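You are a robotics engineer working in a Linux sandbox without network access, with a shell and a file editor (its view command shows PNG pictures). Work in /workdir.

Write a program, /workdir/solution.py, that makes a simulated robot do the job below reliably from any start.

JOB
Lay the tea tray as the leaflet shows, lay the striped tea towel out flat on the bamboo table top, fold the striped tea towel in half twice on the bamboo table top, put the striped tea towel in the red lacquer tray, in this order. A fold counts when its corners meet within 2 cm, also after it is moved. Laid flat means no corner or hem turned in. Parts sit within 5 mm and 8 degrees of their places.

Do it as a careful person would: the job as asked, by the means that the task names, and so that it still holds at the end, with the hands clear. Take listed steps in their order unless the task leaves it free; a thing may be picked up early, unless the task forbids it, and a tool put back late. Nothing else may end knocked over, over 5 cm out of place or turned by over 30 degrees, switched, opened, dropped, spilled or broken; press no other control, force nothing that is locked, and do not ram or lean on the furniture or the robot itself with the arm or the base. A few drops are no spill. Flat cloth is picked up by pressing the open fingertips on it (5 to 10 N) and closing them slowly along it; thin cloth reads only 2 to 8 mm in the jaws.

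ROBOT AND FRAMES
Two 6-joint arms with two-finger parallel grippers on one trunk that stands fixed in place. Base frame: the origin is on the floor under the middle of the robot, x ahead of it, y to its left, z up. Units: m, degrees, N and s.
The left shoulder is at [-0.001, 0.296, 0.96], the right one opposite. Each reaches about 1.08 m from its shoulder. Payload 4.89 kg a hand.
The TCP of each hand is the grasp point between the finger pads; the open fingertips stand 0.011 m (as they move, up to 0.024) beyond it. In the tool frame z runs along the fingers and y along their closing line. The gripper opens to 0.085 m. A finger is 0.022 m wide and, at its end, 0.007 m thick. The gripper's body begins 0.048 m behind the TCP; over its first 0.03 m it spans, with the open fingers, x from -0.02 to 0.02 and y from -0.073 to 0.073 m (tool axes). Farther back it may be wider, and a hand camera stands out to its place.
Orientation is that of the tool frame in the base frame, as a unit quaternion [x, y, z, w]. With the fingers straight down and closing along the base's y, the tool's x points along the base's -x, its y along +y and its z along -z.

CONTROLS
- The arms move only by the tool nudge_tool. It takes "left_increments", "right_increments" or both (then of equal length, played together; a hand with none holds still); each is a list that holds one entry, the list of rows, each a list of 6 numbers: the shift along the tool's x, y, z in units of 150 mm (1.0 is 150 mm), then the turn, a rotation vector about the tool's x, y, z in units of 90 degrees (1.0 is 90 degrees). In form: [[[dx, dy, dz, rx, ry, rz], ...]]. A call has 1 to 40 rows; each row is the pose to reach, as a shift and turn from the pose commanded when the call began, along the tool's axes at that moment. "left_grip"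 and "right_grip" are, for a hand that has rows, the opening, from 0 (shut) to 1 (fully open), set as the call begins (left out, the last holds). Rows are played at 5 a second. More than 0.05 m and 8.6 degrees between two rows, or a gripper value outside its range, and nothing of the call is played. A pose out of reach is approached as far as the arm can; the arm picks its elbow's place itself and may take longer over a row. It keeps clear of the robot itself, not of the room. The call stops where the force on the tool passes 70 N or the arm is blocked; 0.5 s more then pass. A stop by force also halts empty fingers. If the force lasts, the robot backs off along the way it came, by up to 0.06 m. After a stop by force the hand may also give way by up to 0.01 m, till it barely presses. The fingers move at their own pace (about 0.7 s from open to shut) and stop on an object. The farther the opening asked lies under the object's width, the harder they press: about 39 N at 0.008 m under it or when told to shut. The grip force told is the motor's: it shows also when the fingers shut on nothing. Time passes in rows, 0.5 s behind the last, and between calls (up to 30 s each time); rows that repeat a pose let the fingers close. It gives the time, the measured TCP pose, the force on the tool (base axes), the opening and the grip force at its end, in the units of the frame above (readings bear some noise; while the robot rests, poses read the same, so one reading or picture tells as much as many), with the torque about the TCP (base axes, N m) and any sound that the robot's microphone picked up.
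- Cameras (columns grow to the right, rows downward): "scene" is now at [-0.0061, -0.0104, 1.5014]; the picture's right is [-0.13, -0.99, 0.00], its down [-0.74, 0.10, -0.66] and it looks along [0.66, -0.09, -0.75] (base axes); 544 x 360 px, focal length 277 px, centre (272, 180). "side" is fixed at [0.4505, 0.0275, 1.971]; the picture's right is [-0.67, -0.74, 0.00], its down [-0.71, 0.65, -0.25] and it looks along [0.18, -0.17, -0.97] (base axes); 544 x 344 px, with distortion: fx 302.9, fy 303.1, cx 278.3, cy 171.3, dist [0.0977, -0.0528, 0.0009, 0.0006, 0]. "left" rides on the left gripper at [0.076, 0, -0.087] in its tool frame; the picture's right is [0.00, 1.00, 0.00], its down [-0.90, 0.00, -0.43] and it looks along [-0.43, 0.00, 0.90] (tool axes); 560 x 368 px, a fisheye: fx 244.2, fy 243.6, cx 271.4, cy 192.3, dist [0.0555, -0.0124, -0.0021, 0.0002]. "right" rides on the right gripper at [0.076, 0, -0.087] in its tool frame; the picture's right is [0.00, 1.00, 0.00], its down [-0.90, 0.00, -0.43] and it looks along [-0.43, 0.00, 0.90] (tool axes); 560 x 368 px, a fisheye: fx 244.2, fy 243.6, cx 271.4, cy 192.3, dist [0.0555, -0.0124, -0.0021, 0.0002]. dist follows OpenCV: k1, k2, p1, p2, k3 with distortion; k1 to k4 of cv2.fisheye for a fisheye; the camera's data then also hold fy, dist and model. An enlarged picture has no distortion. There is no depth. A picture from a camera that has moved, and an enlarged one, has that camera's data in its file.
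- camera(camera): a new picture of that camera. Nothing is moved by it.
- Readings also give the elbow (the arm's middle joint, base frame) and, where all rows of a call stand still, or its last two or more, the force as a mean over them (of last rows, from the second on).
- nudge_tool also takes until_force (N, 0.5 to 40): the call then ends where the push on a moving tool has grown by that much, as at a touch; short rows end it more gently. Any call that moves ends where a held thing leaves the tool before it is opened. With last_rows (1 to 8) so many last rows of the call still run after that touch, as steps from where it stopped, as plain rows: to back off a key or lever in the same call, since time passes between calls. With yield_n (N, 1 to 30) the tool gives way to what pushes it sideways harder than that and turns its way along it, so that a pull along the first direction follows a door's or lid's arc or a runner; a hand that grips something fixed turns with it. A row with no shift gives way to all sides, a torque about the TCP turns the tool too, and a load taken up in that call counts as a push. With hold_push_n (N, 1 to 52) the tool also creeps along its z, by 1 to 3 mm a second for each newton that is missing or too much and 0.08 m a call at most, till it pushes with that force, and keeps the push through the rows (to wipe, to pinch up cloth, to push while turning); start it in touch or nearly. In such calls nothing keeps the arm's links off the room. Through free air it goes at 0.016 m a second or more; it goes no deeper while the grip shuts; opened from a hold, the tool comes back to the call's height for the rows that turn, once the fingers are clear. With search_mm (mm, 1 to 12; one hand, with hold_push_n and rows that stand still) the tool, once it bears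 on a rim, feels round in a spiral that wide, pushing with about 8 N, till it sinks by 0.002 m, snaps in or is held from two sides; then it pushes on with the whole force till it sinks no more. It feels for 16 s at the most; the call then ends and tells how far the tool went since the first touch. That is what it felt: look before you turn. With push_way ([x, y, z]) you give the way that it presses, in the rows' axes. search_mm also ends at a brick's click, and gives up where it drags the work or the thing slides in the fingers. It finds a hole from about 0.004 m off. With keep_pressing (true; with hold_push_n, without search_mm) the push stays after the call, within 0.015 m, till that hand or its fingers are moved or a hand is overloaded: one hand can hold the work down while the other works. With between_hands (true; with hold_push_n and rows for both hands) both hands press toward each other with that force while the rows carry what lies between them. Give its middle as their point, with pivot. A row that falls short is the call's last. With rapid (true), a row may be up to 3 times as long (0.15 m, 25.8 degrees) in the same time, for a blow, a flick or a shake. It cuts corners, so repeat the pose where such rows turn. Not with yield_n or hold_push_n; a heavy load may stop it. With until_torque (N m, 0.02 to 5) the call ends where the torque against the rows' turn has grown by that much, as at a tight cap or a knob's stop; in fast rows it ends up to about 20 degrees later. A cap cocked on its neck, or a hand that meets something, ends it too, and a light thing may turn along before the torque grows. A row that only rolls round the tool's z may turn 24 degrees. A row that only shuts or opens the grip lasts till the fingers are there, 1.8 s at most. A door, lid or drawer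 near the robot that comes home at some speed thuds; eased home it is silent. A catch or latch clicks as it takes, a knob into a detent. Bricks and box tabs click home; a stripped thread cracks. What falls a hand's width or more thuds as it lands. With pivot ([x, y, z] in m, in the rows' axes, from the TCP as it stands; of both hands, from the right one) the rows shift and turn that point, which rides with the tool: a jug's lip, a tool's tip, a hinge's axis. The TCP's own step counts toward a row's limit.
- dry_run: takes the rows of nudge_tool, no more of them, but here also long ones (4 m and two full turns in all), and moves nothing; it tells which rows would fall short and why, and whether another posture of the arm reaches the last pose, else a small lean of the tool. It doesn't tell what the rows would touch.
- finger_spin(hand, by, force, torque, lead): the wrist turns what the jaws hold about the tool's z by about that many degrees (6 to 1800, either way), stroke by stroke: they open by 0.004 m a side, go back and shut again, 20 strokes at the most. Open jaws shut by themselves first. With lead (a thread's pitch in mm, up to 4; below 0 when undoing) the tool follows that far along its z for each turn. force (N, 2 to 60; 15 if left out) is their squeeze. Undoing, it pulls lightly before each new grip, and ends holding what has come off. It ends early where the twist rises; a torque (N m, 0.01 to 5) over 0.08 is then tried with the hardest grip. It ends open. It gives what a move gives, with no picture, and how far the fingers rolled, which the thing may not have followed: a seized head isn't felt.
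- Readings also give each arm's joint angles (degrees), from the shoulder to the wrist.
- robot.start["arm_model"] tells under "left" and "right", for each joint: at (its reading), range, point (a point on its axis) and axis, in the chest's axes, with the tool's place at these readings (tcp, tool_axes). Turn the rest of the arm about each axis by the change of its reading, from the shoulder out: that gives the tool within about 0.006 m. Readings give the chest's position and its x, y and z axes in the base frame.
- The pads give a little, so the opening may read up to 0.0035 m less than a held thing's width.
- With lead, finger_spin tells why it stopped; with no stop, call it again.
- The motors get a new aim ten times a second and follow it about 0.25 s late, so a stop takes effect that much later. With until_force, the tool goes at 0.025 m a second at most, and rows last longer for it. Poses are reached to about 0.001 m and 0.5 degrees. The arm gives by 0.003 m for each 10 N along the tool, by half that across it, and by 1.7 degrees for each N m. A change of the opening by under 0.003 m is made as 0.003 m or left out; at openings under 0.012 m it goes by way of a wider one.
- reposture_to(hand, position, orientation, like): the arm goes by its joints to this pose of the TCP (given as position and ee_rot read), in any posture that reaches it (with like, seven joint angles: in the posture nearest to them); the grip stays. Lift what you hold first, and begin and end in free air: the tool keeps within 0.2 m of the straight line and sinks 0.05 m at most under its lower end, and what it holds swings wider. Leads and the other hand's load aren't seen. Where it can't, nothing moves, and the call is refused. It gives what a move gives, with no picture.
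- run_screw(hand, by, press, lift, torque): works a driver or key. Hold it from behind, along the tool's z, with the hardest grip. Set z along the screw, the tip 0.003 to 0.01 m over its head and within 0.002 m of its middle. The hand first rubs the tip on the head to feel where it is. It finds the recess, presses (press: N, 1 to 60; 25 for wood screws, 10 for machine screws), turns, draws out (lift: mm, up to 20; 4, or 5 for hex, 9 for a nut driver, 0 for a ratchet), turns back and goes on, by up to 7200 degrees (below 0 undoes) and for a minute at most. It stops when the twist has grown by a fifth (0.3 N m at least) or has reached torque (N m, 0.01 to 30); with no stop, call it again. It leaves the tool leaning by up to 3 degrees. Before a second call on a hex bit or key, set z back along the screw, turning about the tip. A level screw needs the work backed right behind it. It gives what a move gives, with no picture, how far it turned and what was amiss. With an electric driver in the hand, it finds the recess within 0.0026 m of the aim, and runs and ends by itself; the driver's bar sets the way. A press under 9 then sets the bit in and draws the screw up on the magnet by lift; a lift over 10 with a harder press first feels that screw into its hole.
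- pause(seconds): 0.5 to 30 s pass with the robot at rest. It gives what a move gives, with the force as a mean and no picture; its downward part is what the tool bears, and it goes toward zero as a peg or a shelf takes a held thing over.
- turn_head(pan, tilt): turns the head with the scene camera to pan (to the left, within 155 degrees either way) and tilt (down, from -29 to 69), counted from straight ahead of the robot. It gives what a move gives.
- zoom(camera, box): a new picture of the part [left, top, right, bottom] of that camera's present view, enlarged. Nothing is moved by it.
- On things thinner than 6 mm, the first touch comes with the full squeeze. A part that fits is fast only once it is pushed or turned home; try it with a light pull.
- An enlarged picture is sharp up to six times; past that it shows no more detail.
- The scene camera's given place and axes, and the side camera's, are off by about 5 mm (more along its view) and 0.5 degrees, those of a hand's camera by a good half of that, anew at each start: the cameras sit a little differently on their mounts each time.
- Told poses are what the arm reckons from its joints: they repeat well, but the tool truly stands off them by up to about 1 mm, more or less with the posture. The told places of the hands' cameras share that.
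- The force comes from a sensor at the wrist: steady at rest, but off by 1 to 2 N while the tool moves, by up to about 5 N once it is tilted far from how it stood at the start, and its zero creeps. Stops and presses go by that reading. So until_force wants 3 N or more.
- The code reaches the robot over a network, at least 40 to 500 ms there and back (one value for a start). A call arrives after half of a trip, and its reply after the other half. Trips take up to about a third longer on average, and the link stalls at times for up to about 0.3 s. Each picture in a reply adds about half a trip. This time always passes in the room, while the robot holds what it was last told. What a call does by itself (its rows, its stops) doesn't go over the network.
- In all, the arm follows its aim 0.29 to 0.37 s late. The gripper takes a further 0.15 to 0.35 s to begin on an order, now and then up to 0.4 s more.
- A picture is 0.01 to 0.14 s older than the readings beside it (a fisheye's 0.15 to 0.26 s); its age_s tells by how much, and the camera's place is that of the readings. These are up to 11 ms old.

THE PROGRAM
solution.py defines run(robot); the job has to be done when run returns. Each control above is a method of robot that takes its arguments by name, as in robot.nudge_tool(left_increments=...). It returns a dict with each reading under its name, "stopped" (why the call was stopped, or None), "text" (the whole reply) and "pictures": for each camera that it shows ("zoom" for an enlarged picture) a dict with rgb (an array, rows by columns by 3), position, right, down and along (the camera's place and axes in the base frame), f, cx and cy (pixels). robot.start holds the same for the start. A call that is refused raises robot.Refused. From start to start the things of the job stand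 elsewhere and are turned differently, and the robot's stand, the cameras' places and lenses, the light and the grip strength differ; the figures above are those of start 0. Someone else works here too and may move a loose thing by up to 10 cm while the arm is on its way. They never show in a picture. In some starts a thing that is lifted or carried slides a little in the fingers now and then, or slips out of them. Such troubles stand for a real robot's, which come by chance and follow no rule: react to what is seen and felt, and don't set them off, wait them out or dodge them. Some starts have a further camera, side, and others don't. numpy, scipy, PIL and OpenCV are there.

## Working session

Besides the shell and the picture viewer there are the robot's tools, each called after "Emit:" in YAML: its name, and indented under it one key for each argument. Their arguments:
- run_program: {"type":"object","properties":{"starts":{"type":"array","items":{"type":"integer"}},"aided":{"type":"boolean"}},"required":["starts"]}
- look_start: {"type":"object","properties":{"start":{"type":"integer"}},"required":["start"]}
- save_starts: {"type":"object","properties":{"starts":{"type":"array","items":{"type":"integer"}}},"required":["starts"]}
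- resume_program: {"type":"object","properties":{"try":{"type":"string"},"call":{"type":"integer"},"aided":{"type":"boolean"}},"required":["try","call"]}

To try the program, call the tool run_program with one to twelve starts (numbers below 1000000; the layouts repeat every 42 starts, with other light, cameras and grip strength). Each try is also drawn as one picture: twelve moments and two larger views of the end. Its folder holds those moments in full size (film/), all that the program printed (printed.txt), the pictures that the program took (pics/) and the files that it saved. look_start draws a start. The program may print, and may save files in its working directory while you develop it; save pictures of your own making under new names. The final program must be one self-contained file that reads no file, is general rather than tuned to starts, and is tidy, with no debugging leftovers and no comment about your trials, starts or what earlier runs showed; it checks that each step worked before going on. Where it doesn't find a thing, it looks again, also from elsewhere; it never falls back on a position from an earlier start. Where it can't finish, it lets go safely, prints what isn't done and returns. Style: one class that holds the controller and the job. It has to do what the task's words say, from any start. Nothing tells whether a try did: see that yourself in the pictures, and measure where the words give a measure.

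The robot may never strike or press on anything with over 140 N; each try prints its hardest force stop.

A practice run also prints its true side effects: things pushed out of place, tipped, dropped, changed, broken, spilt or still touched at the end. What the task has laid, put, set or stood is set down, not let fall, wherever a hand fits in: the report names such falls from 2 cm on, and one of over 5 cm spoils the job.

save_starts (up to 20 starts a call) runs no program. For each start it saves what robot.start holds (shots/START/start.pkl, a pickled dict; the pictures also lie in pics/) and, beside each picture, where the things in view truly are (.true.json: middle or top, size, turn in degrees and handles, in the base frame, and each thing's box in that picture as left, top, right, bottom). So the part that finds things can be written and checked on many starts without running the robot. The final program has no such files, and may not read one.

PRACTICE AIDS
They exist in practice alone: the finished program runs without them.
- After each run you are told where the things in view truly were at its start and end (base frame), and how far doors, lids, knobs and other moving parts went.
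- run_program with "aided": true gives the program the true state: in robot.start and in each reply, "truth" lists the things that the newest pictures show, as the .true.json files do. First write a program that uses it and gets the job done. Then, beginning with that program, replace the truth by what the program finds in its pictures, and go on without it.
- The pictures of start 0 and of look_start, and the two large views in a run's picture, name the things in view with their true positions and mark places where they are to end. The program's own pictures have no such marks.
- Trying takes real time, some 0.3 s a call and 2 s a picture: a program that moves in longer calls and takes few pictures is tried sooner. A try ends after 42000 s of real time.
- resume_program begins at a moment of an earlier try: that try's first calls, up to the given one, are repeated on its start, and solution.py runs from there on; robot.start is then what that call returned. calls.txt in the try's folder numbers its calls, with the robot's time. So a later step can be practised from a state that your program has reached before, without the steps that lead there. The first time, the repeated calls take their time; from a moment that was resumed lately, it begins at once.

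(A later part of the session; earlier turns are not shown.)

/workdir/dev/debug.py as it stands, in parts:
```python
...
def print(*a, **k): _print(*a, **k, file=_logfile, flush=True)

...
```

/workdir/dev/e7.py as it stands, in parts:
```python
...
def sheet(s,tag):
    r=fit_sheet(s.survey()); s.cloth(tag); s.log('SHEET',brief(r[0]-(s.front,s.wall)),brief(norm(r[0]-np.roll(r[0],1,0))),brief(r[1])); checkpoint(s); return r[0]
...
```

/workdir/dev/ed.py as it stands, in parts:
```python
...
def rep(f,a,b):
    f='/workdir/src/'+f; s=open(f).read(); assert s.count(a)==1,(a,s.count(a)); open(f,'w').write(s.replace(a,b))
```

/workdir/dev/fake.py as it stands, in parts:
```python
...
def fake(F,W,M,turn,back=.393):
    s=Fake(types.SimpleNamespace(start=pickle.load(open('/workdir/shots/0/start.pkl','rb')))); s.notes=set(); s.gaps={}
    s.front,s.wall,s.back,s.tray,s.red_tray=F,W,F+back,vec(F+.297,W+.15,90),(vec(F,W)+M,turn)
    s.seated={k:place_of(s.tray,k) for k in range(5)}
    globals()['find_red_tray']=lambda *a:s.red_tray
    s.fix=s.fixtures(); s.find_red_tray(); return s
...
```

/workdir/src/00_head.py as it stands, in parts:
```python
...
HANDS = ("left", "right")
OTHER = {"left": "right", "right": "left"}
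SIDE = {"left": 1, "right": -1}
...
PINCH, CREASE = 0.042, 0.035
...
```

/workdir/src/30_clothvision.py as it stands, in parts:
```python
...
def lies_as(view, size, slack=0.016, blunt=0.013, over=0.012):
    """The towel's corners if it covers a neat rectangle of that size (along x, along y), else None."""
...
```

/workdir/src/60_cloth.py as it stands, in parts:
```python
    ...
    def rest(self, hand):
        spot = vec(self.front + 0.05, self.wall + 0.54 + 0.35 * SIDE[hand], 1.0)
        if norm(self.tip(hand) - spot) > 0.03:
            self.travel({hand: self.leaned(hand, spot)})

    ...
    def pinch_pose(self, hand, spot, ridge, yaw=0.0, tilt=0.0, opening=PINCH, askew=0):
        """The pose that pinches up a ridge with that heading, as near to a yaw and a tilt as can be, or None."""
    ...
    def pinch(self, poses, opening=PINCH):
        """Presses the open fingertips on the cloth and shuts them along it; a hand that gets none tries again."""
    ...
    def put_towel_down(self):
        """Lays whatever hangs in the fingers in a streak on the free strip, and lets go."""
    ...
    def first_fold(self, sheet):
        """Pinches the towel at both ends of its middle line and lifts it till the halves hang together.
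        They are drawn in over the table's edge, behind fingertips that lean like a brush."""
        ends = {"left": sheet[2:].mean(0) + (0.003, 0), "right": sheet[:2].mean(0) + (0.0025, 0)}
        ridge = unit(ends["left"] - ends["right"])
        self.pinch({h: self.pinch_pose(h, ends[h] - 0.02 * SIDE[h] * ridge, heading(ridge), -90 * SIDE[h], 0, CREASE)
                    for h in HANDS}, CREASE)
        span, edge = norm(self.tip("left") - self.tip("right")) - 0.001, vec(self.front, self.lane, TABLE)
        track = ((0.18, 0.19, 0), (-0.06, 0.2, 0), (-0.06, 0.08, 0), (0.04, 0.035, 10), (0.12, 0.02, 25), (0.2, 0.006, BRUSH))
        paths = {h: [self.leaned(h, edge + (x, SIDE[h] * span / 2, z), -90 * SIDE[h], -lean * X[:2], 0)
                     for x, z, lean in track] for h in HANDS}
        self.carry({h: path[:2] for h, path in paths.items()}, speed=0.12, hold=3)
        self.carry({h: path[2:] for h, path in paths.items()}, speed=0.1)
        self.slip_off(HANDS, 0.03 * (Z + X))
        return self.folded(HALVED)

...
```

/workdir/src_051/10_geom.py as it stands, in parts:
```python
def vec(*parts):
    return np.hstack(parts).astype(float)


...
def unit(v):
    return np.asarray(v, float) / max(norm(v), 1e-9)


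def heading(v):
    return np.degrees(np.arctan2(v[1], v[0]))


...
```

```bash
cd /workdir; sed -n 420,510p src/60_cloth.py; cat src/30_clothvision.py
```

```text
            end = vec(sheet[1:3].mean(0) + SIDE[hand] * half * unit(sheet[2] - sheet[1]), TABLE + 0.006)
            end[:2] += corners[hand][0] - start[0] + 0.001, 0.002
            held, last = vec(way - 90, lean * towards(way)), vec(TURNED[hand], 0, -BRUSH * SIDE[hand])
            turns = [held + rolled * (last - held) for _, _, rolled in PAGE]
            paths[hand] = [self.leaned(hand, start + share * (end - start) + height * Z, turn[0], turn[1:], 0)
                           for (share, height, _), turn in zip(PAGE, turns)]
        self.carry(paths, speed=0.1, hold=1)
        self.set_grip(HANDS, 0.02, hold=4)
        self.move({h: [self.shifted(h, (0, 0.032 * SIDE[h], 0.008))] for h in HANDS}, speed=0.05)
        return self.folded(QUARTERED[::-1])

    def slip_off(self, hands, by):
        """Opens the fingers just enough to leave a fold lying, and draws them away."""
        self.move({h: [self.shifted(h, 0.007 * Z)] for h in hands}, speed=0.01, grip=0.022, hold=4)
        self.lift_off(hands, by, speed=0.06)

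    def folded(self, size, **tolerances):
        sheet = lies_as(self.survey(), size, **tolerances)
        if sheet is None:
            raise RuntimeError("the fold came out uneven")
        return sheet

    def put_in_tray(self, sheet):
        """Takes the folded towel where its corners meet and draws it low over the rim, so that it never hangs.
        It trails like a cart, and so comes square in the tray at the end of a pull along the diagonal."""
        sheet = self.turn_to_edge(sheet, QUARTERED, 1, self.lane)
        middle, turn = self.find_red_tray()
        self.rest("right")
        self.scoop({"left": self.scoop_poses("left", sheet[3, 1], -45, 40, lower=1)})
        yaw, goal = self.at("left")[3], vec(middle, TABLE) + rot(Z, turn) @ (0.05, 0.068, 0.013)
        spots, swings = min((trailing_track(self.tip("left"), goal, turn + way) for way in range(38, 58, 2)),
                            key=lambda track: abs(track[1][-1] - turn + 87))
        path = [self.leaned("left", spot, yaw + swing, BRUSH * towards(yaw + swing - 90), 0)
                for spot, swing in zip(spots, swings)]
        self.carry({"left": path}, speed=0.06, turn=25, hold=1)
        self.slip_off(["left"], vec(0.025 * towards(turn + 45), 0.035))
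        self.settle_in_tray()

    def settle_in_tray(self):
        """Sees that the towel lies folded within the tray, and slides it to the middle if it hangs over the rim."""
        for _ in range(3):
            middle = self.red_tray[0]
            pic = self.look_down(middle - (0, 0.08), 0.45, 0.25)
            view = towel_view(pic, middle, 0.2, self.front, height=RED_FLOOR + 0.004)
            sheet = lies_as(view, QUARTERED[::-1], over=0.007)
            if sheet is None:
                break
            middle, turn = self.red_tray = find_red_tray(pic, middle) or self.find_red_tray()
            if depth_in(self.red_tray, sheet).min() > -0.003:
                return
            spin = turn + 90 - heading(sheet[2:].sum(0) - sheet[:2].sum(0))
            self.slide(sheet.mean(0), 0, [vec(middle + 0.008 * unit(middle - sheet.mean(0)), spin)])
        raise RuntimeError("the towel came to lie untidily in the tray")

    # ---------------------------------------------------------------- the job

    def put_towel_away(self):
        self.find_red_tray()
        for lying in ["heaped"] + 5 * ["folded"]:
            try:
                return self.put_in_tray(self.second_fold(self.first_fold(self.spread_towel(lying))))
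            except RuntimeError as trouble:
                self.recover(trouble)
        raise RuntimeError("the towel would not stay neatly folded")

    def work(self):
        """Does the steps in their order; where one can't be finished, lets go and says what isn't done."""
        steps = (("finding the table and the tea tray", self.find_workplace, self.put_part_down),
                 ("laying the tea tray", self.lay_tea_tray, self.put_part_down),
                 ("spreading and folding the towel into the red tray", self.put_towel_away, self.put_towel_down),
                 ("seeing that the tea tray is still laid", self.lay_tea_tray, self.put_part_down))
        troubles = (RuntimeError, self.robot.Refused)
        for number, (_, step, let_go) in enumerate(steps):
            try:
                step()
            except troubles as trouble:
                print(f"Stopped, as {trouble}. Not done: {'; '.join(name for name, _, _ in steps[number:])}.")
                with contextlib.suppress(*troubles):
                    let_go()
                break
        for hand in HANDS if self.tray is not None else ():
            with contextlib.suppress(*troubles):
                self.rest(hand)


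def towel_view(pic, centre, half, front, back=np.inf, height=0.002):
    """The table from above: its points, and which of them are towel, teal cloth, paper, and in view.
    What is pale before the table's front or behind the leaflet's foot is no stripe."""
    points = grid(centre, half, VIEW_STEP, TABLE + height)
    tone, seen = sample(pic, points)
    made = materials(tone)
    teal = grown(grown(made["teal"] & seen & (tone[..., 0] < 0.75), -1), 1)
    green, blue = hues(tone)
    pale = (green > 0.08) & (blue > 0.19) & (blue + green > 0.29) & seen & (points[..., 0] > front)
    cloth = grown(grown(teal | pale & grown(teal, 11) & (points[..., 0] < back - 0.004), 2), -2)
    cloth = grown(grown(ndimage.binary_fill_holes(cloth), -1), 1)
    paper = grown(largest(grown(pale & ~cloth, -4), points[..., 0] > back), 4)
    return {"points": points, "towel": largest(cloth, teal), "teal": teal, "paper": paper, "seen": seen}


def covered(view):
    """The area that the towel covers, as a share of its whole."""
    return view["towel"].sum() * VIEW_STEP ** 2 / TOWEL.prod()


def extent(view):
    """The towel's greatest length as it lies."""
    return np.ptp(view["points"][view["towel"]][:, :2] @ towards(np.arange(0, 180, 10)).T, axis=0).max()


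def outline(view):
    """The towel's outline in even steps, anticlockwise, and where it is the towel's own edge."""
    contours, _ = cv2.findContours(view["towel"].astype(np.uint8), cv2.RETR_EXTERNAL, cv2.CHAIN_APPROX_NONE)
    if not contours or len(contours[0]) < 60:
        return np.zeros((0, 2)), np.zeros(0, bool)
    j, i = contours[0][:, 0].T
    line = ndimage.gaussian_filter1d(view["points"][i, j, :2], 1.0, axis=0, mode="wrap")
    own = ndimage.binary_erosion(view["seen"], iterations=3)[i, j]
    along = vec(0, np.cumsum(norm(np.diff(line, axis=0))))
    even = np.arange(0, along[-1], VIEW_STEP)
    return np.stack([np.interp(even, along, c) for c in line.T], 1), np.interp(even, along, own) > 0.5


def stripe_edges(view, inside):
    """The stripes' edges within a mask, as complex numbers: the squares of the tone's slopes."""
    gx, gy = np.gradient(cv2.GaussianBlur(view["teal"].astype(np.float32), (0, 0), 1.5))
    return ((gx + 1j * gy) ** 2)[inside]


def stripe_heading(view, centre, radius):
    """Which way the stripes run about a point."""
    inside = grown(view["towel"], -3) & (norm(view["points"][..., :2] - centre[:2]) < radius)
    return np.angle(stripe_edges(view, inside).sum(), deg=True) / 2 + 90


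def rucked(view):
    """Whether stripes bend or break off well inside the outline, as they do where the top layer is out of place."""
    edges = stripe_edges(view, grown(view["towel"], -8))
    askew = np.abs(np.angle(edges * edges.sum().conj(), deg=True)) > 50
    return np.sqrt(np.abs(edges[askew])).sum() * VIEW_STEP > 0.02


def find_tips(view):
    """The points of the outline as (tip, inward way, flaw); a true corner lying flat has a flaw under 1.
    The tip is where the hems meet, even if the cloth is curled there."""
    line, own = outline(view)
    before, after = (np.roll(line, k, axis=0) - line for k in (22, -22))
    angles = (heading(before.T) - heading(after.T)) % 360
    tips, steps = [], np.arange(12, 32)
    for i in np.flatnonzero((angles < 135) & (angles == ndimage.minimum_filter1d(angles, 31, mode="wrap"))):
        arms = [(i + side * steps) % len(line) for side in (-1, 1)]
        if not own[i] or own[np.hstack(arms)].mean() < 0.7:
            continue
        fits = [np.polyfit(steps, line[arm], 1) for arm in arms]
        (a, p), (b, q) = [(unit(slope), start) for slope, start in fits]
        bent = max(norm(np.vander(steps, 2) @ fit - line[arm]).max() for fit, arm in zip(fits, arms))
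        meeting = p + a * np.linalg.lstsq(np.c_[a, -b], q - p, rcond=None)[0][0]
        blunt, inward = norm(meeting - line).min(), unit(a + b)
        flaws = (abs((heading(a) - heading(b)) % 360 - 90) / 20, bent / 0.003, blunt / 0.015)
        tips.append((meeting if blunt < 0.014 else line[i], inward, norm(flaws)))
    return tips


def end_of(view, line, way):
    """The towel's outermost point in some way, and the way from there into the cloth."""
    tip = line[np.argmax(line @ way)]
    cloth = view["points"][view["towel"]][:, :2]
    return tip, unit(cloth[norm(cloth - tip) < 0.05].mean(0) - tip)


def plain_length(view, start, way):
    """How far a narrow band runs from a point before it meets a stripe or leaves the cloth."""
    band = np.arange(0.01, 0.15, VIEW_STEP)[:, None, None] * towards(way) + np.outer((-0.004, 0.004), towards(way + 90))
    cells = np.moveaxis((start + band - view["points"][0, 0, :2]) / VIEW_STEP, -1, 0)
    return VIEW_STEP * np.cumprod(ndimage.map_coordinates(view["teal"], cells, order=0).all(1)).sum()


def short_edges(view):
    """The short edges that lie open behind a doubled towel, the clearest first; no stripe crosses them.
    For each: the hand for its corner, the corner, the ways along it and into the cloth, and its other end."""
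    (line, _), edges = outline(view), []
    for tip, middle, flaw in find_tips(view):
        for hand in HANDS:
            along, inward = towards(heading(middle) + 45 * SIDE[hand] * np.array([1, -1]))
            plain = max(plain_length(view, tip + depth * inward, heading(along) + askew)
                        for depth in (0.02, 0.026) for askew in (-8, 0, 8))
            beside = (np.abs((line - tip) @ inward) < 0.07) & (norm(line - tip) < TOWEL[1] + 0.02)
            end = end_of(view, line[beside], along - 0.3 * inward)
            lacking = abs(norm(end[0] - tip) - TOWEL[1])
            crossing = wrap(stripe_heading(view, tip + 0.08 * along + 0.02 * inward, 0.04) - heading(along), 180)
            if flaw < 2 and tip[0] > line[:, 0].mean() and (plain > 0.07 or abs(crossing) < 25) and lacking < 0.08:
                edges.append((flaw + 20 * lacking - 10 * plain, hand, tip, along, inward, end))
    return [edge[1:] for edge in sorted(edges, key=lambda edge: edge[0])]


def lies_open(view):
    """Whether most of the towel is spread, with its stripes running across the table's depth."""
    middle = view["points"][view["towel"]].mean(0)
    return covered(view) > 0.65 and abs(wrap(stripe_heading(view, middle, 0.12) - 90, 180)) < 30


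def edge_ends(view, way):
    """For each hand, its corner of the edge that faces that way: (tip, way along the hem, way inward)."""
    (line, _), tips, ends = outline(view), find_tips(view), {}
    turn = wrap(stripe_heading(view, line.mean(0), 0.12) - 90, 180)
    for hand in HANDS:
        outward = towards(heading(way + SIDE[hand] * Y) + turn)
        end = line[np.argmax(line @ outward)]
        near = [t for t in tips if norm(t[0] - end) < 0.025 and t[1] @ outward < -0.9]
        tip, inward, _ = min(near + [(end, -outward, 3.0)], key=lambda t: t[2])
        ends[hand] = (tip, *towards(heading(inward) + 45 * SIDE[hand] * way[0] * np.array([1, -1])))
    return ends


def fit_sheet(view):
    """The four corners of the towel as it lies (near right, far right, far left, near left), and the
    largest distance between its outline and the straight sides, away from the corners."""
    line, own = outline(view)
    if len(line) == 0 or own.mean() < 0.9:
        return None
    box = cv2.boxPoints(cv2.minAreaRect(line.astype(np.float32))).astype(float)
    corners = box[np.argsort(heading((box - box.mean(0)).T))]
    for _ in range(2):
        sides = []
        nearest = side_distances(line, corners).argmin(0)
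        for k in range(4):
            if np.sum(nearest == k) < 10:
                return None
            sides.append(cv2.fitLine(1000 * line[nearest == k], cv2.DIST_HUBER, 0, 0.01, 0.001).reshape(2, 2))
        corners = np.array([p + a * np.linalg.lstsq(np.c_[a, -b], q - p, rcond=None)[0][0]
                            for (a, p), (b, q) in zip(np.roll(sides, 1, axis=0), sides)]) / 1000
    plain = line[norm(line - corners[:, None]).min(0) > 0.04]
    return corners, side_distances(plain, corners).min(0).max(initial=0)


def lies_as(view, size, slack=0.016, blunt=0.013, over=0.012):
    """The towel's corners if it covers a neat rectangle of that size (along x, along y), else None."""
    sheet, uneven = fit_sheet(view) or (None, np.inf)
    if uneven > slack or corner_gaps(view, sheet).max() > blunt or rucked(view):
        return None
    excess = norm(np.roll(sheet, -1, axis=0) - sheet) - np.tile(size, 2)
    return sheet if -slack < excess.min() and excess.max() < over else None


def corner_gaps(view, sheet):
    """How far the cloth stays from each corner; a curled one leaves a gap."""
    return norm(outline(view)[0] - sheet[:, None]).min(1)


def side_distances(points, corners):
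    sides = (np.roll(corners, -1, axis=0) - corners)[:, None]
    offsets = points - corners[:, None]
    share = np.clip((offsets * sides).sum(-1) / (sides ** 2).sum(-1), 0, 1)
    return norm(offsets - share[..., None] * sides)


def find_red_tray(pic, centre):
    """The red tray's middle and the heading of its length, or None."""
    points = grid(centre, 0.35, VIEW_STEP, TABLE + RED_RIM)
    tone, seen = sample(pic, points)
    red = largest(grown(grown(grown(materials(tone)["red"] & seen, 3), -6), 3))
    if red.sum() < 0.25 * RED_TRAY.prod() / VIEW_STEP ** 2:
        return None
    middle, size, angle = cv2.minAreaRect(points[red][:, :2].astype(np.float32))
    if np.abs(np.sort(size)[::-1] - RED_TRAY).max() > 0.015:
        return None
    return np.array(middle), wrap(angle + 90 * (size[0] < size[1]), 180)


def depth_in(red_tray, points):
    """How far inside the red tray's outline points lie."""
    middle, turn = red_tray
    return (RED_TRAY / 2 - np.abs((points[..., :2] - middle) @ rot(Z, turn)[:2, :2])).min(-1)
```

```bash
cd /workdir; cat dev/mk.sh dev/e24.py dev/e9.py; cat dev/ed.py; cat dev/f7.py; cat dev/hooks.py | head -80
```

```text
cd /workdir; cat src/[0-8]*.py dev/debug.py dev/hooks.py $1 > solution.py; python3 -c "import ast;ast.parse(open('solution.py').read())"
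LIMIT=1200
def closeup(s,spot):
    old,s.tag=s.tag,'close'
    s.rest('right')
    s.travel({'left':s.leaned('left',vec(spot[0]+.056,spot[1],TABLE+.1))},TABLE+.09,grip=OPEN)
    s.look('left',vec(spot,TABLE+.008),.045); s.tag=old; s.cloth('close')
def second_fold(s,sheet):
    r=TeaJob.second_fold(s,sheet); closeup(s,r[2]-(.012,.012)); return r
Dev.second_fold=second_fold
def press(s,poses,force,**k):
    TeaJob.press(s,poses,force,**k); s.log('   push',force,[s.now[h+'_force'][2] for h in poses])
Dev.press=press
def run(robot):
    global S
    s=S=Dev(robot)
    try:
        s.work(); s.log('END')
        m,t=s.red_tray; closeup(s,m+rot(Z,t)[:2,:2]@(.06,.075))
    except Exception: print(traceback.format_exc())
def run(robot):
    global S
    s=S=Dev(robot)
    try:
        s.work(); s.log('END')
        if time.time()-s.t0<2400:
            s.put_in_tray(s.second_fold(s.first_fold(s.spread_towel('folded')))); s.log('END')
    except Exception: print(traceback.format_exc())
def sub(f,a,b,new):
    f='/workdir/src/'+f; s=open(f).read(); i=s.index(a); j=s.index(b,i) if b else len(s); open(f,'w').write(s[:i]+new+s[j:])
def rep(f,a,b):
    f='/workdir/src/'+f; s=open(f).read(); assert s.count(a)==1,(a,s.count(a)); open(f,'w').write(s.replace(a,b))
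# fold 1 offset vs shear of the flat sheet
exec(open('/workdir/dev/util.py').read())
import re,ast
R=[]
for pat in sys.argv[1:]:
  for d in sorted(glob.glob(f'/workdir/runs/{pat}_start*')):
    st=sorted(glob.glob(d+'/state*.pkl'))
    if not st: continue
    S=pickle.load(open(st[0],'rb')); flat=None
    for l in open(d+'/log.txt'):
        m=re.match(r'\[(\d+)\|\d+s\|(\d+)\] (.*)',l)
        if not m: continue
        n,x=int(m[1]),m[3]
        if x.startswith('TOWEL check'): k=x[11]; C=np.array(ast.literal_eval(re.search(r'\[\[.*\]\]',x)[0]))
        if x.startswith('pinch'): pin=ast.literal_eval(re.search(r'\{.*\}',x)[0])
        if x.startswith('SHEET') and k=='0': flat=(n,C) if 'True' in x[:12] else None
        if x.startswith('SHEET') and k=='1' and flat:
            p=lookpic(d+f'/look{flat[0]:03d}.pkl'); v=towel_view(p,vec(S['front']+.2,S['lane']+.03),.31,S['front'],S['back']); sh=fit_sheet(v)[0]
            axis=heading(sh[1]+sh[2]-sh[0]-sh[3]); mid=heading(sh[2]+sh[3]-sh[0]-sh[1])-90
            yaw=np.mean([pin['left'][3]+90,pin['right'][3]-90])
            stripe=wrap(stripe_heading(v,sh.mean(0),.14)-90,180)
            C0=flat[1]; o=np.argsort(heading((C0-C0.mean(0))[:,:2].T)); Q=C[o]
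            dl,dr=(Q[3]-Q[2])[:2],(Q[0]-Q[1])[:2]; hand=(o[1]-o[0])%4
            print(d.split('/')[-1].replace('start',''),n,'axis %.1f mid %.1f stripe %.1f yaw %.1f'%(axis,mid,stripe,yaw),'face',hand,'near-far L',dl,'R',dr)
            R.append((axis,mid,yaw,hand==1,(dl[1]+dr[1])/2,dl[0],dr[0])); flat=None
R=np.array(R); k=np.abs(R[:,4]+6)<16
for name,A in (('shear',np.c_[R[:,0]-R[:,2],np.ones(len(R))]),('axis,yaw,face',np.c_[R[:,0],R[:,2],R[:,3],np.ones(len(R))])):
    c=np.linalg.lstsq(A[k],R[k,4],rcond=None)[0]; print(name,c,'sd',R[k,4].std(),(R[k,4]-A[k]@c).std())
print(np.median(R[:,5:],0))
V={}; LIMIT=4800
trace('lower_part','take_part','set_part_down','locate','inspect_tray','hang_taut','take_ends','lay_doubled','take_short_edge','take_edge','draw_over_edge','lay_flat','stroke_out','take_outermost','put_leaflet_back','put_towel_down','put_in_tray','settle_in_tray','find_red_tray','lay_tea_tray')
_brief=brief
def brief(v): return 'view' if isinstance(v,dict) and 'towel' in v else _brief(v)
def carry(s,*a,**k):
    try: TeaJob.carry(s,*a,**k)
    finally: s.snap('carry')
def pinch(s,p,*a,**k):
    n=s.n
    try: TeaJob.pinch(s,p,*a,**k)
    finally: s.log('pinch',brief(p),'retry' if s.n-n>5+5*k.get('layered',0) else '',[s.opening(h) for h in p])
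    if 'layered' in k or 'force' in k: peek(s,'pinched',list(p),.06)
def slip_off(s,hands,by):
    peek(s,'laid',hands,.09); TeaJob.slip_off(s,hands,by)
def survey(s,*a):
    old,s.tag=s.tag,'survey'; v=TeaJob.survey(s,*a); s.tag=old; return v
Dev.carry=carry; Dev.pinch=pinch; Dev.survey=survey; Dev.slip_off=slip_off; _lies=lies_as
def lies_as(view,size,*tol,**k):
    r=fit_sheet(view); ok=_lies(view,size,*tol,**k); S.cloth('check%d'%round(np.log2(TOWEL.prod()/size.prod())))
    S.log('SHEET',ok is not None,r and (np.round(1000*norm(r[0]-np.roll(r[0],-1,0))).tolist(),brief(r[1]),np.round(1000*norm(outline(view)[0]-r[0][:,None]).min(1)).tolist()),'area %.3f'%(view['towel'].sum()*VIEW_STEP**2/size.prod())); checkpoint(S)
    if time.time()-S.t0>LIMIT and size.prod()>.1: raise KeyError('time')
    return ok
def peek(s,tag,hands=('right',),r=.07):
    old,s.tag=s.tag,tag
    for h in hands: s.look(h,s.tip(h),r)
    s.tag=old; s.cloth(tag); s.log('   tips',[np.round(1000*(s.tip(h)-(s.front,s.wall,TABLE))).tolist() for h in HANDS],[s.now[h+'_force'] for h in HANDS])
def meet(s,tag):
    c=np.array(s.truth['striped tea towel'][0]['own_corners']); d=norm(c[:,None]-c)[np.triu_indices(4,1)]
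    s.log('MEET',tag,np.round(1000*d).astype(int).tolist())
def scoop(s,c):
    try: TeaJob.scoop(s,c)
    finally: peek(s,'faces',list(c),.06)
Dev.scoop=scoop
```

```bash
cd /workdir; python3 dev/f7.py 052 051 2>&1 | tail -40; cat dev/t32.py | head -30; cat dev/t40.py | head -40
```

```text
052_11 176 axis 1.6 mid 0.9 stripe 0.7 yaw 0.8 face 1 near-far L [ 3 -5] R [ 3 -5]
052_12 177 axis -2.0 mid -1.2 stripe -0.9 yaw -1.3 face 3 near-far L [1 5] R [-1  3]
052_13 190 axis 1.5 mid 0.7 stripe 0.3 yaw 0.6 face 1 near-far L [ 3 -9] R [ 5 -4]
052_23 176 axis 1.6 mid 0.5 stripe 0.7 yaw 0.4 face 1 near-far L [-17 -19] R [  1 -16]
052_27 161 axis -1.6 mid -1.3 stripe -0.9 yaw -1.3 face 3 near-far L [1 5] R [0 6]
052_31 238 axis -1.5 mid -2.6 stripe -3.2 yaw -2.7 face 1 near-far L [  5 -15] R [ 2 -7]
052_6 194 axis 3.4 mid 2.8 stripe 2.7 yaw 2.7 face 1 near-far L [ 6 -9] R [ 0 -4]
052_6 320 axis 1.5 mid 0.7 stripe 0.2 yaw 0.6 face 1 near-far L [  4 -10] R [ 3 -6]
052_7 229 axis 1.0 mid 0.6 stripe -0.2 yaw 0.5 face 1 near-far L [ 1 -5] R [ 1 -7]
052_8 192 axis -1.9 mid -1.2 stripe -0.9 yaw -1.3 face 3 near-far L [2 3] R [0 3]
shear [-9.2078 -0.4458] sd 6.794115100585212 2.495956422344163
axis,yaw,face [-11.6352  11.2904   4.2396  -2.304 ] sd 6.794115100585212 2.454979171173977
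[2.5 1. ]
from fake import *
import fake as K
def two(a):
    s=fake(*a); F=s.front; c=rect(vec(F+.198,s.lane),TOWEL); out=None
    look=lambda:s.look_down(vec(F+.2,s.lane+.03),.47,.31); s.survey=look
    nxt=iter([rect(vec(F+.12,s.lane),HALVED),rect(vec(F+.17,s.lane+.04),HALVED[::-1]),rect(vec(F+.128,s.lane+.04),HALVED[::-1]),rect(vec(F+.2,s.lane+.04),QUARTERED[::-1]),rect(vec(F+.17,s.lane),QUARTERED),rect(vec(F+.068,s.lane),QUARTERED)])
    s.folded=lambda *a,**k:(look(),next(nxt))[1]; look()
    last=iter([rect(s.red_tray[0]-(.03,.03),QUARTERED[::-1],a[3]),rect(s.red_tray[0],QUARTERED[::-1],a[3])])
    K.towel_view=lambda *a,**k:1; K.lies_as=lambda *a,**k:next(last)
    ends=[]; so=s.slip_off
    s.slip_off=lambda h,by:(ends.append(s.at('left')[3:].round().tolist()),so(h,by))
    try:
        for k in range(4): s.stroke_out(c,k,.012); look()
        s.put_in_tray(s.second_fold(s.first_fold(c)))
    except RuntimeError as e: out=traceback.format_exc()[-400:]
    return a,out,s.notes,s.gaps,ends[-1:]
if __name__=='__main__':
    import multiprocessing as mp
    for r in mp.Pool(2).imap(two,[(.335,-.585,(.15,.765),0),(.535,-.69,(.3,.76),-19),(.335,-.69,(.23,.76),-24),(.535,-.585,(.15,.79),-5),(.38,-.585,(.31,.8),18),(.38,-.64,(.14,.75),2),(.485,-.64,(.3,.76),-3),(.535,-.635,(.3,.8),18)]): print(str(r).replace('np.float64','').replace('.0,',',').replace('.0]',']'))
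# run the real policy (with dev hooks) offline on saved surveys to catch crashes
import sys,os; os.chdir('/tmp'); sys.path.insert(0,'/workdir/dev')
import fake as K
from fake import *
exec(open('/workdir/dev/debug.py').read().replace('class Dev(TeaJob)','class Dev(Fake)').replace('def print(*a, **k): _print(*a, **k, file=_logfile, flush=True)','')+open('/workdir/dev/hooks.py').read(),K.__dict__)
K.checkpoint=lambda s:None; K.peek=lambda *a:None; K.Dev.snap=lambda *a:None; K.Dev.look=lambda *a:None
d='/workdir/runs/033_start'+sys.argv[1]; st=pickle.load(open(sorted(glob.glob(d+'/state*.pkl'))[0],'rb'))
s=K.S=K.Dev(types.SimpleNamespace(start=pickle.load(open(f'/workdir/shots/{sys.argv[1]}/start.pkl','rb')))); s.__dict__.update(st); s.notes=set(); s.gaps={}; s.fix=s.fixtures()
P=looks(d.split('/')[-1]); sv=iter([p for p in P if p['tag'] in('survey','put_in_tray')]); rt=[p for p in P if p['tag']=='find_red_tray'][0]
s.look=lambda *a: rt if s.tag=='find_red_tray' else next(sv)
try: s.put_towel_away()
except StopIteration: pass
```

```bash
cd /workdir/dev; cat > p_tmp.py <<'EOF'
from ed import *
rep('30_clothvision.py','''def lies_as(view, size, slack=0.016, blunt=0.013, over=0.012):''','''def lies_as(view, size, slack=0.016, blunt=0.013, over=(0.012, 0.012)):''')
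rep('30_clothvision.py','''if -slack < excess.min() and excess.max() < over else None''','''if -slack < excess.min() and (excess < np.tile(over, 2)).all() else None''')
rep('60_cloth.py','''QUARTERED[::-1], over=0.007)''','''QUARTERED[::-1], over=(0.007, 0.012))''')
rep('60_cloth.py','''        ridge = unit(ends["left"] - ends["right"])
        self.pinch({h: self.pinch_pose(h, ends[h] - 0.02 * SIDE[h] * ridge, heading(ridge), -90 * SIDE[h], 0, CREASE)
                    for h in HANDS}, CREASE)''','''        across, ridge = unit(ends["left"] - ends["right"]), heading(sheet[1:3].sum(0) - sheet[[0, 3]].sum(0)) + 90
        self.pinch({h: self.pinch_pose(h, ends[h] - 0.02 * SIDE[h] * across, ridge, -90 * SIDE[h], 0, CREASE)
                    for h in HANDS}, CREASE)''')
EOF
python3 p_tmp.py; cd /workdir; cat dev/fake.py; cd dev; time python3 t32.py | cut -c1-100
```

```text
exec(open('/workdir/dev/util.py').read())
exec(compile(''.join(open(f).read() for f in sorted(glob.glob('/workdir/src/[4-8]*.py'))),'job','exec'))
import types,traceback
class Fake(TeaJob):
    def play(s,rows,grip=None,**o):
        s.now=dict(s.now); who=[f.name for f in traceback.extract_stack() if f.filename=='job'][:2]
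        for k in list(range(0,len(next(iter(rows.values()))),3))+[-1]:
            for h,P in rows.items():
                j=s.posture(h,P[k])
                if j is None:
                    j=s.joints(h)
                    s.notes.add((h,*who,str((P[k]-vec(s.front,s.lane,TABLE,0,0,0)).round(2).tolist())))
                J=np.array(s.now[h+'_joint angles']); J[s.arm[h]['keep']]=j
                s.now.update({h+'_position':P[k][:3],h+'_ee_rot':Rotation.from_matrix(axes(P[k])).as_quat(),h+'_joint angles':J})
                if grip is not None: s.now[h+'_gripper_width']=max(grip,.003)
            B=[np.vstack([arm_balls(s.arm[h],s.joints(h)),np.c_[s.frame(h)[0]+hand_hull(s.opening(h))@s.frame(h)[1].T,np.zeros(len(hand_hull(0)))]]) for h in HANDS]
            for h,b in zip(HANDS,B):
                m,t=s.red_tray; over=(np.abs((b[:,:2]-m)@rot(Z,t)[:2,:2])<RED_TRAY/2+.003).all(1); b=b[norm(b[:,:3]-s.tip(h))>.0]
                far=norm(b[:,:3]-s.tip(h))>.06; top=np.maximum(TABLE+.018*over,map_height(s.fix,b[:,:3]))
                c=(np.hypot(np.maximum(s.front-b[:,0],0),np.maximum(b[:,2]-top,0))-b[:,3])[far].min()
                w=forward(s.arm[h],s.joints(h))[2][4]
                if w[0]<.25 and w[2]<.865: s.gaps[('body',h,*who)]=min(round(w[2],3),s.gaps.get(('body',h,*who),1))
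                w=s.wall_room(h,s.at(h),s.opening(h))
                if w is not None and w<.012: s.gaps[('wall',h,*who)]=min(round(w,3),s.gaps.get(('wall',h,*who),1))
                if c<.015: s.gaps[('room',h,*who)]=min(round(c,3),s.gaps.get(('room',h,*who),1))
            g=(norm(B[0][:,None,:3]-B[1][None,:,:3])-B[0][:,3:]-B[1][:,3]).min()
            if g<.012: s.gaps[tuple(who)]=min(round(g,3),s.gaps.get(tuple(who),1))
    def look(s,*a): return None
def fake(F,W,M,turn,back=.393):
    s=Fake(types.SimpleNamespace(start=pickle.load(open('/workdir/shots/0/start.pkl','rb')))); s.notes=set(); s.gaps={}
    s.front,s.wall,s.back,s.tray,s.red_tray=F,W,F+back,vec(F+.297,W+.15,90),(vec(F,W)+M,turn)
    s.seated={k:place_of(s.tray,k) for k in range(5)}
    globals()['find_red_tray']=lambda *a:s.red_tray
    s.fix=s.fixtures(); s.find_red_tray(); return s
def rect(c,size,a=0): return c+np.array([(-1,-1),(1,-1),(1,1),(-1,1)])*size/2@rot(Z,a)[:2,:2].T
def one(a):
    s=fake(*a); F=s.front; c=rect(vec(F+.198,s.lane),TOWEL); out=[]
    def t(name,f):
        try: r=f(); return r
        except RuntimeError as e: out.append((name,str(e)))
    for w,idx in ((-X,(3,0)),(X,(2,1))):
        ends={h:(c[i],-SIDE[h]*Y[:2],-w[:2]) for h,i in zip(HANDS,idx)}
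        y=t('edge',lambda:s.take_edge(ends)); out.append([s.at(h)[3:].round().tolist() for h in HANDS])
        if y: t('lay',lambda:(s.lay_flat if w[0]<0 else s.draw_over_edge)(y))
        t('look',lambda:s.look_down(vec(F+.2,s.lane+.03),.47,.31))
    s.take_edge({h:(c[i],-SIDE[h]*Y[:2],X[:2]) for h,i in zip(HANDS,(3,0))}); t('doubled',s.lay_doubled)
    for k in range(4): t('stroke',lambda:s.stroke_out(c,k)); out.append(s.at('left' if k>1 else 'right')[3:].round().tolist())
    nxt=iter([rect(vec(F+.195,s.lane+.045),TOWEL/(1,2)),rect(vec(F+.18,s.lane+.02),TOWEL/2),rect(s.red_tray[0]-.235*towards(a[3]+90),TOWEL[::-1]/2,a[3])])
    s.folded=lambda size:(s.look_down(vec(F+.2,s.lane+.03),.47,.31),next(nxt))[1]
    s.look_down(vec(F+.2,s.lane+.03),.47,.31)
    globals()['towel_view']=globals()['lies_as']=lambda *a:1
    t('fold',lambda:s.put_in_tray(s.fold_across(s.fold_lengthwise(c))))
    for h in HANDS: s.rest(h)
    return a,out,s.notes,s.gaps
if __name__=='__main__':
    import multiprocessing as mp
    A=[(F,W,M,t) for F,W in ((.335,-.585),(.535,-.69)) for M,t in (((.31,.8),-5),((.23,.76),-24))]
    for r in mp.Pool(2).imap(one,A): print(str(r).replace('np.float64','').replace('.0,',',').replace('.0]',']'))
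((0.335, -0.585, (0.15, 0.765), 0), None, set(), {('room', 'right', 'second_fold', 'scoop'): (0.004)
((0.535, -0.69, (0.3, 0.76), -19), None, set(), {('room', 'right', 'second_fold', 'scoop'): (0.002),
((0.335, -0.69, (0.23, 0.76), -24), None, set(), {('room', 'right', 'second_fold', 'scoop'): (0.004)
((0.535, -0.585, (0.15, 0.79), -5), None, set(), {('room', 'right', 'second_fold', 'scoop'): (0.002)
((0.38, -0.585, (0.31, 0.8), 18), None, set(), {('room', 'right', 'second_fold', 'scoop'): (0.002), 
((0.38, -0.64, (0.14, 0.75), 2), None, set(), {('room', 'right', 'second_fold', 'scoop'): (0.002), (
((0.485, -0.64, (0.3, 0.76), -3), None, set(), {('room', 'right', 'second_fold', 'scoop'): (0.002), 
((0.535, -0.635, (0.3, 0.8), 18), None, set(), {('room', 'right', 'second_fold', 'scoop'): (0.002), 
real	0m19.446s
user	0m36.843s
sys	0m0.898s
```

```bash
cd /workdir/dev; cat > t51.py <<'EOF'
from fake import *
import fake as K
def two(a):
    out=[]
    for hand,spot in (('left',(.2,.25)),('left',(.05,.3)),('right',(.2,0)),('right',(.05,.22))):
        s=fake(*a); F=s.front
        try:
            p=s.pinch_pose(hand,vec(F+spot[0],s.lane+spot[1]),45,askew=90)
            if p is None: out.append((hand,spot,'none')); continue
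            s.rest(OTHER[hand]); s.pinch({hand:p}); s.holding=lambda:[hand]; s.put_towel_down()
            out.append((hand,spot,s.notes,s.gaps))
        except RuntimeError as e: out.append((hand,spot,str(e)))
    return a,out
if __name__=='__main__':
    import multiprocessing as mp
    for r in mp.Pool(2).imap(two,[(.335,-.585,(.15,.765),0),(.535,-.69,(.3,.76),-19),(.335,-.69,(.23,.76),-24),(.535,-.585,(.15,.79),-5)]): print(str(r).replace('np.float64','').replace('.0,',',').replace('.0]',']'))
EOF
python3 t51.py; cd ..; sh dev/mk.sh dev/e24.py; python3 dev/t40.py 29 | tail -3 | cut -c1-200
```

```text
((0.335, -0.585, (0.15, 0.765), 0), [('left', (0.2, 0.25), set(), {}), ('left', (0.05, 0.3), set(), {}), ('right', (0.2, 0), set(), {}), ('right', (0.05, 0.22), 'none')])
((0.535, -0.69, (0.3, 0.76), -19), [('left', (0.2, 0.25), 'none'), ('left', (0.05, 0.3), "the left hand can't reach [ 0.9  -0.18  1.22]"), ('right', (0.2, 0), set(), {}), ('right', (0.05, 0.22), set(), {})])
((0.335, -0.69, (0.23, 0.76), -24), [('left', (0.2, 0.25), set(), {}), ('left', (0.05, 0.3), set(), {}), ('right', (0.2, 0), set(), {}), ('right', (0.05, 0.22), set(), {})])
((0.535, -0.585, (0.15, 0.79), -5), [('left', (0.2, 0.25), set(), {}), ('left', (0.05, 0.3), set(), {}), ('right', (0.2, 0), set(), {}), ('right', (0.05, 0.22), 'none')])
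[113|0s|10] pinch {'left': [0.7512, 0.1665, 0.7665, 45.0, -7.0711, -7.0711]}  [0.003]
[113|0s|10] take_outermost ['view', 45, 0.01] -> left
[113|0s|10] put_towel_down [] -> None
```

```bash
cd /workdir; cat src/40_ctrl.py; grep -n "def laying_track" -A14 src/10_geom.py
```

```text
class TeaJob:
    """The controller and the job. A step that can't be done raises RuntimeError."""

    def __init__(self, robot):
        self.robot = robot
        self.first = self.now = robot.start
        chest = np.array(robot.start["chest position"])
        self.arm = {h: arm_chain(robot.start["arm_model"][h], chest) for h in HANDS}
        self.mount = {h: np.zeros(6) for h in HANDS}
        self.wall = None
        self.front = None
        self.back = None
        self.tray = None
        self.seated = {}
        self.red_tray = None
        self.lane = None

    # ---------------------------------------------------------------- moving

    def call(self, name, **arguments):
        reply = getattr(self.robot, name)(**arguments)
        if "left_position" in reply:
            self.now = reply
        return reply

    def frame(self, hand):
        return np.array(self.now[hand + "_position"]), Rotation.from_quat(self.now[hand + "_ee_rot"]).as_matrix()

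    def at(self, hand):
        return pose_of(*self.frame(hand))

    def tip(self, hand):
        tcp, R = self.frame(hand)
        return tcp + fingertip(self.opening(hand)) * R[:, 2]

    def opening(self, hand):
        return self.now[hand + "_gripper_width"]

    def joints(self, hand):
        return np.array(self.now[hand + "_joint angles"])[self.arm[hand]["keep"]]

    def posture(self, hand, p):
        """The joint angles at a pose; None if it is out of reach."""
        arm = self.arm[hand]
        seed = arm["at"].copy()
        seed[-1] += np.sign(arm["axis"][-1][2]) * (p[3] - pose_of(arm["tcp"], arm["axes"])[3])
        return inverse(arm, p, seed)

    def gap_between(self, poses):
        """How far the two arms stay from each other at their poses."""
        a, b = (np.vstack([arm_balls(self.arm[h], self.posture(h, p)),
                           np.pad(p[:3] + hand_hull(PINCH) @ axes(p).T, ((0, 0), (0, 1)))]) for h, p in poses.items())
        return (norm(a[:, None, :3] - b[:, :3]) - a[:, 3:] - b[:, 3]).min()

    def wall_room(self, hand, p, opening=OPEN):
        """How far arm and hand stay from the wall at a pose; None if it is out of reach."""
        arm, joints = self.arm[hand], self.posture(hand, p)
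        if joints is None:
            return None
        if self.wall is None:
            return np.inf
        points = forward(arm, joints)[2]
        if (points[4, ::2] < TRUNK).all() or norm(points[4] - self.arm[OTHER[hand]]["point"][0]) < SHOULDER_ROOM:
            return None
        return min((points[2:, 1] - LINK_RADII).min(), (p[:3] + hand_hull(opening) @ axes(p).T)[:, 1].min()) - self.wall

    def possible(self, hand, p, opening=OPEN, margin=WALL_MARGIN):
        room = self.wall_room(hand, p, opening)
        return room is not None and room >= margin

    def leaned(self, hand, spot, yaw=0.0, lean=(0.0, 0.0), opening=OPEN):
        """A pose with the fingertips at a spot, leaning as little more as reach and wall require."""
        outward = unit(spot[:2] - self.arm[hand]["point"][0][:2])
        more = [d * way for d in range(5, 61, 5) for way in (outward, -Y[:2], unit(outward - Y[:2]), -outward)]
        for extra in [np.zeros(2)] + more:
            p = tip_pose(spot, yaw, lean + extra, opening)
            if self.possible(hand, p, opening):
                return p
        raise RuntimeError(f"the {hand} hand can't reach {np.round(spot, 2)}")

    def move(self, paths, speed=0.22, turn=38.0, grip=None, hold=0, **options):
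        """Leads one or both hands through lists of poses; tells why they were stopped, or None."""
        knots = {h: np.vstack([self.at(h), path]) for h, path in paths.items()}
        seconds = 1e-3
        for k in knots.values():
            d = np.diff(k, axis=0)
            swing = np.hypot(d[:, 3], norm(d[:, 4:])) + 0.3 * np.minimum(np.abs(d[:, 3]), norm(d[:, 4:]))
            seconds = np.maximum(seconds, np.maximum(norm(d[:, :3]) / speed, swing / turn))
        times = vec(0, np.cumsum(seconds))
        count = int(np.ceil(times[-1] * 5))
        steps = np.ones(1) if times[-1] < 0.1 else vec(0.5, np.ones(count - 1), 0.5)
        moments = np.cumsum(vec(steps, np.zeros(hold))) / steps.sum() * times[-1]
        rows = {h: np.stack([np.interp(moments, times, c) for c in k.T], 1) for h, k in knots.items()}
        return self.play(rows, grip, **options)

    def play(self, rows, grip=None, **options):
        for hand, poses in rows.items():
            limit = min(0.002, (self.wall_room(hand, self.at(hand), self.opening(hand)) or 0) - 0.002)
            rooms = [self.wall_room(hand, p, self.opening(hand)) for p in poses[::-3]]
            if any(room is not None and room < limit for room in rooms):
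                raise RuntimeError(f"the {hand} arm's way leads into the wall")
        count = len(next(iter(rows.values())))
        for part in np.array_split(np.arange(count), int(np.ceil(count / 40))):
            arguments = dict(options)
            for hand, poses in rows.items():
                tcp, R = self.frame(hand)
                arguments[hand + "_increments"] = [[
                    vec((p[:3] - tcp) @ R / 0.15, rotvec(R.T @ axes(p)) / (np.pi / 2)).tolist() for p in poses[part]]]
                if grip is not None:
                    arguments[hand + "_grip"] = float(np.clip(grip / OPEN, 0, 1))
            stopped = self.call("nudge_tool", **arguments)["stopped"]
            if stopped:
                return stopped
            if not options and any(norm((self.at(h) - poses[part[-1]])[:3]) > 0.025 for h, poses in rows.items()):
                return "out of reach"
        return None

    def go(self, hand, *path, **how):
        return self.move({hand: path}, **how)

    def shifted(self, hand, by):
        return self.at(hand) + vec(by, 0, 0, 0)

    def set_grip(self, hands, opening, **how):
        return self.move({h: [self.at(h)] for h in hands}, grip=opening, **how)

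    # ---------------------------------------------------------------- looking

    def look(self, hand, at=None, radius=None):
        """A picture from a hand's camera; with a point and a radius, an enlarged one of that spot."""
        tcp, R = self.frame(hand)
        if at is None:
            pic = self.call("camera", camera=hand)["pictures"][hand]
        else:
            pic = self.call("zoom", camera=hand, box=self.zoom_box(hand, at, radius))["pictures"]["zoom"]
        pic = remounted(pic, self.mount[hand])
        ahead = [b for b in self.arm_blocks(OTHER[hand]) if ((b - pic["position"]) @ pic["along"]).min() > 0.02]
        pic["mask"] = unhidden(pic, [*(tcp + finger_blocks(self.opening(hand)) @ R.T), *ahead])
        pic["tone"] = (pic["rgb"].astype(np.float32) + 1) / wood_colour(pic["rgb"], pic["mask"])
        return pic

    def arm_blocks(self, hand):
        tcp, R = self.frame(hand)
        hull = hand_hull(self.opening(hand))
        ball = [vec(np.cos(up) * towards(a), np.sin(up)) for a in range(0, 360, 45) for up in (-1, 0, 1)]
        return [*(tcp + finger_blocks(self.opening(hand)) @ R.T), tcp + hull[hull[:, 2] < -0.069] @ R.T,
                *(b[:3] + 1.1 * b[3] * np.array(ball) for b in arm_balls(self.arm[hand], self.joints(hand)))]

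    def zoom_box(self, hand, at, radius):
        first, (tcp, R) = self.first, self.frame(hand)
        wide = first["pictures"][hand]
        spot = first[hand + "_position"] + Rotation.from_quat(first[hand + "_ee_rot"]).apply((at - tcp) @ R)
        size = np.array(wide["rgb"].shape[1::-1])
        half = np.clip(wide["f"] * np.arctan(radius / norm(spot - wide["position"])), 35, size[1] / 2)
        middle = np.clip(project(wide, spot), half, size - half)
        return [int(v) for v in vec(middle - half, middle + half)]
102:def laying_track(end, way, length, drag):
103-    """Fingertip places that lay hanging cloth out behind them, so that its hem trails from the first touch."""
104-    height = np.array([1.02, 0.95, 0.83, 0.62, 0.36, 0.1, 0]) * length
105-    return end + np.outer((LAYING - 1) * (length + drag), way) + np.outer(height, Z)
106-
107-
108-def trailing_track(start, goal, last):
109-    """Fingertip places that draw the folded towel by its near left corner over a rim, to arrive with a heading;
110-    and how far the towel has swung round at each of them."""
111-    way = vec(towards(last), 0)
112-    knots = [start, start + (0.03, 0.055, 0.01), np.maximum(goal - 0.24 * way, start + (0.03, 0.075, 0.027)),
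113-             goal - 0.07 * way + 0.022 * Z, goal]
114-    spots = np.vstack([np.linspace(a, b, 7)[1:] for a, b in zip(knots, knots[1:])])
115-    axle, swings = start[:2] + TRAILING * towards(-40), []
116-    for spot in spots[:, :2]:
```

```bash
cd /workdir; grep -n "def in_reach" -A14 src/*.py; grep -n "def travel" -A32 src/*.py | cut -d- -f3- ; for s in 0 1 2 3 4 5 6 7 8 9 10 11 12 13 14 15 16 17 18 19 20 21 22 23 24 25 26 27 28 29 30 31; do f=$(ls runs/0[345]*_start$s/state*.pkl 2>/dev/null | head -1); [ -n "$f" ] && python3 -c "
import pickle,numpy as np
S=pickle.load(open('$f','rb')); print($s,round(S['front'],3),round(S['wall'],3),round(S['lane'],3),end=' | ')"; done
```

```text
src/50_tea.py:13:    def in_reach(self, hand, p):
src/50_tea.py-14-        """The pose, leaning as little more as the arm's reach requires."""
src/50_tea.py-15-        outward = unit(p[:2] - self.arm[hand]["point"][0][:2])
src/50_tea.py-16-        leaning = (p + vec(0, 0, 0, 0, more * outward) for more in sorted(range(-40, 41, 5), key=abs))
src/50_tea.py-17-        return next((q for q in leaning if self.wall_room(hand, q) is not None), p)
src/50_tea.py-18-
src/50_tea.py-19-    def route(self, hand, target, height=TRAVEL):
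src/50_tea.py-20-        """A way for an empty hand: up to a safe height, across, and down."""
src/50_tea.py-21-        ends = [self.in_reach(hand, vec(p[:2], max(p[2], height), p[3:])) for p in (self.at(hand), target)]
src/50_tea.py-22-        across = [self.off_wall(hand, self.in_reach(hand, p), self.opening(hand)) for p in np.linspace(*ends, 7)[1:-1]]
src/50_tea.py-23-        return [ends[0], *across, ends[1], target]
src/50_tea.py-24-
src/50_tea.py-25-    def travel(self, targets, height=TRAVEL, **how):
src/50_tea.py-26-        stopped = self.move({h: self.route(h, p, height) for h, p in targets.items()}, hold=1, **how)
src/50_tea.py-27-        if stopped:
src/50_tea.py:25:    def travel(self, targets, height=TRAVEL, **how):
        stopped = self.move({h: self.route(h, p, height) for h, p in targets.items()}, hold=1, **how)
        if stopped:
            raise RuntimeError(f"a hand was stopped on its way ({stopped})")

    def find_workplace(self):
        """Finds the table's edges, the leaflet and the tea tray, and how the right camera sits."""
        self.travel({"left": LEFT_REST, "right": pose((0.6, -0.3, 1.1))})
        for x, y in ((0.6, -0.3), (0.5, -0.3), (0.7, -0.3), (0.55, -0.2)):
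            self.travel({"right": self.leaned("right", vec(x, y, 1.1))})
            self.front, self.wall = find_table(self.look("right"))
            if self.front is not None and self.wall is not None:
                break
        else:
            raise RuntimeError("the table's edges were not found")
        for attempt in range(4):
            pic = self.overview(attempt)
            tray = find_tea_tray(pic)
            views = [] if tray is None else [self.view_tray(tray, yaw) for yaw in (-75, 0, 75)]
            fitted = views and fit_mount(views, tray)
            if fitted:
                self.mount["right"], self.tray = fitted
                pic = remounted(pic, self.mount["right"])
                self.front, self.wall = (old if new is None else new
                                         for old, new in zip((self.front, self.wall), find_table(pic)))
                self.back = find_leaflet(pic, self.tray[0] + TRAY_HALF[1])
                return
        raise RuntimeError("the tea tray was not found")

    def view_tray(self, tray, yaw):
        spot = on_tray(tray, (0.015, 0), TRAY_TOP)[0]
        self.travel({"right": self.leaned("right", spot + vec(0.03 * towards(yaw), 0.15), yaw)}, grip=OPEN)
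        return self.look("right", spot, 0.12)
0 0.485 -0.589 -0.129 | 1 0.433 -0.587 -0.114 | 2 0.435 -0.589 -0.128 | 3 0.383 -0.639 -0.177 | 4 0.433 -0.589 -0.12 | 5 0.533 -0.693 -0.246 | 6 0.537 -0.691 -0.233 | 7 0.435 -0.591 -0.129 | 8 0.435 -0.689 -0.218 | 9 0.435 -0.595 -0.128 | 10 0.431 -0.589 -0.123 | 11 0.435 -0.589 -0.14 | 12 0.433 -0.587 -0.135 | 13 0.387 -0.643 -0.2 | 14 0.485 -0.639 -0.189 | 15 0.435 -0.591 -0.144 | 16 0.433 -0.589 -0.118 | 17 0.535 -0.639 -0.18 | 18 0.435 -0.639 -0.192 | 19 0.481 -0.637 -0.177 | 20 0.483 -0.641 -0.189 | 21 0.335 -0.689 -0.238 | 22 0.435 -0.591 -0.133 | 23 0.487 -0.641 -0.17 | 24 0.385 -0.591 -0.128 | 25 0.435 -0.589 -0.138 | 26 0.533 -0.643 -0.179 | 27 0.433 -0.687 -0.223 | 28 0.483 -0.639 -0.168 | 29 0.383 -0.643 -0.171 | 30 0.435 -0.585 -0.136 | 31 0.535 -0.641 -0.189 | 
```

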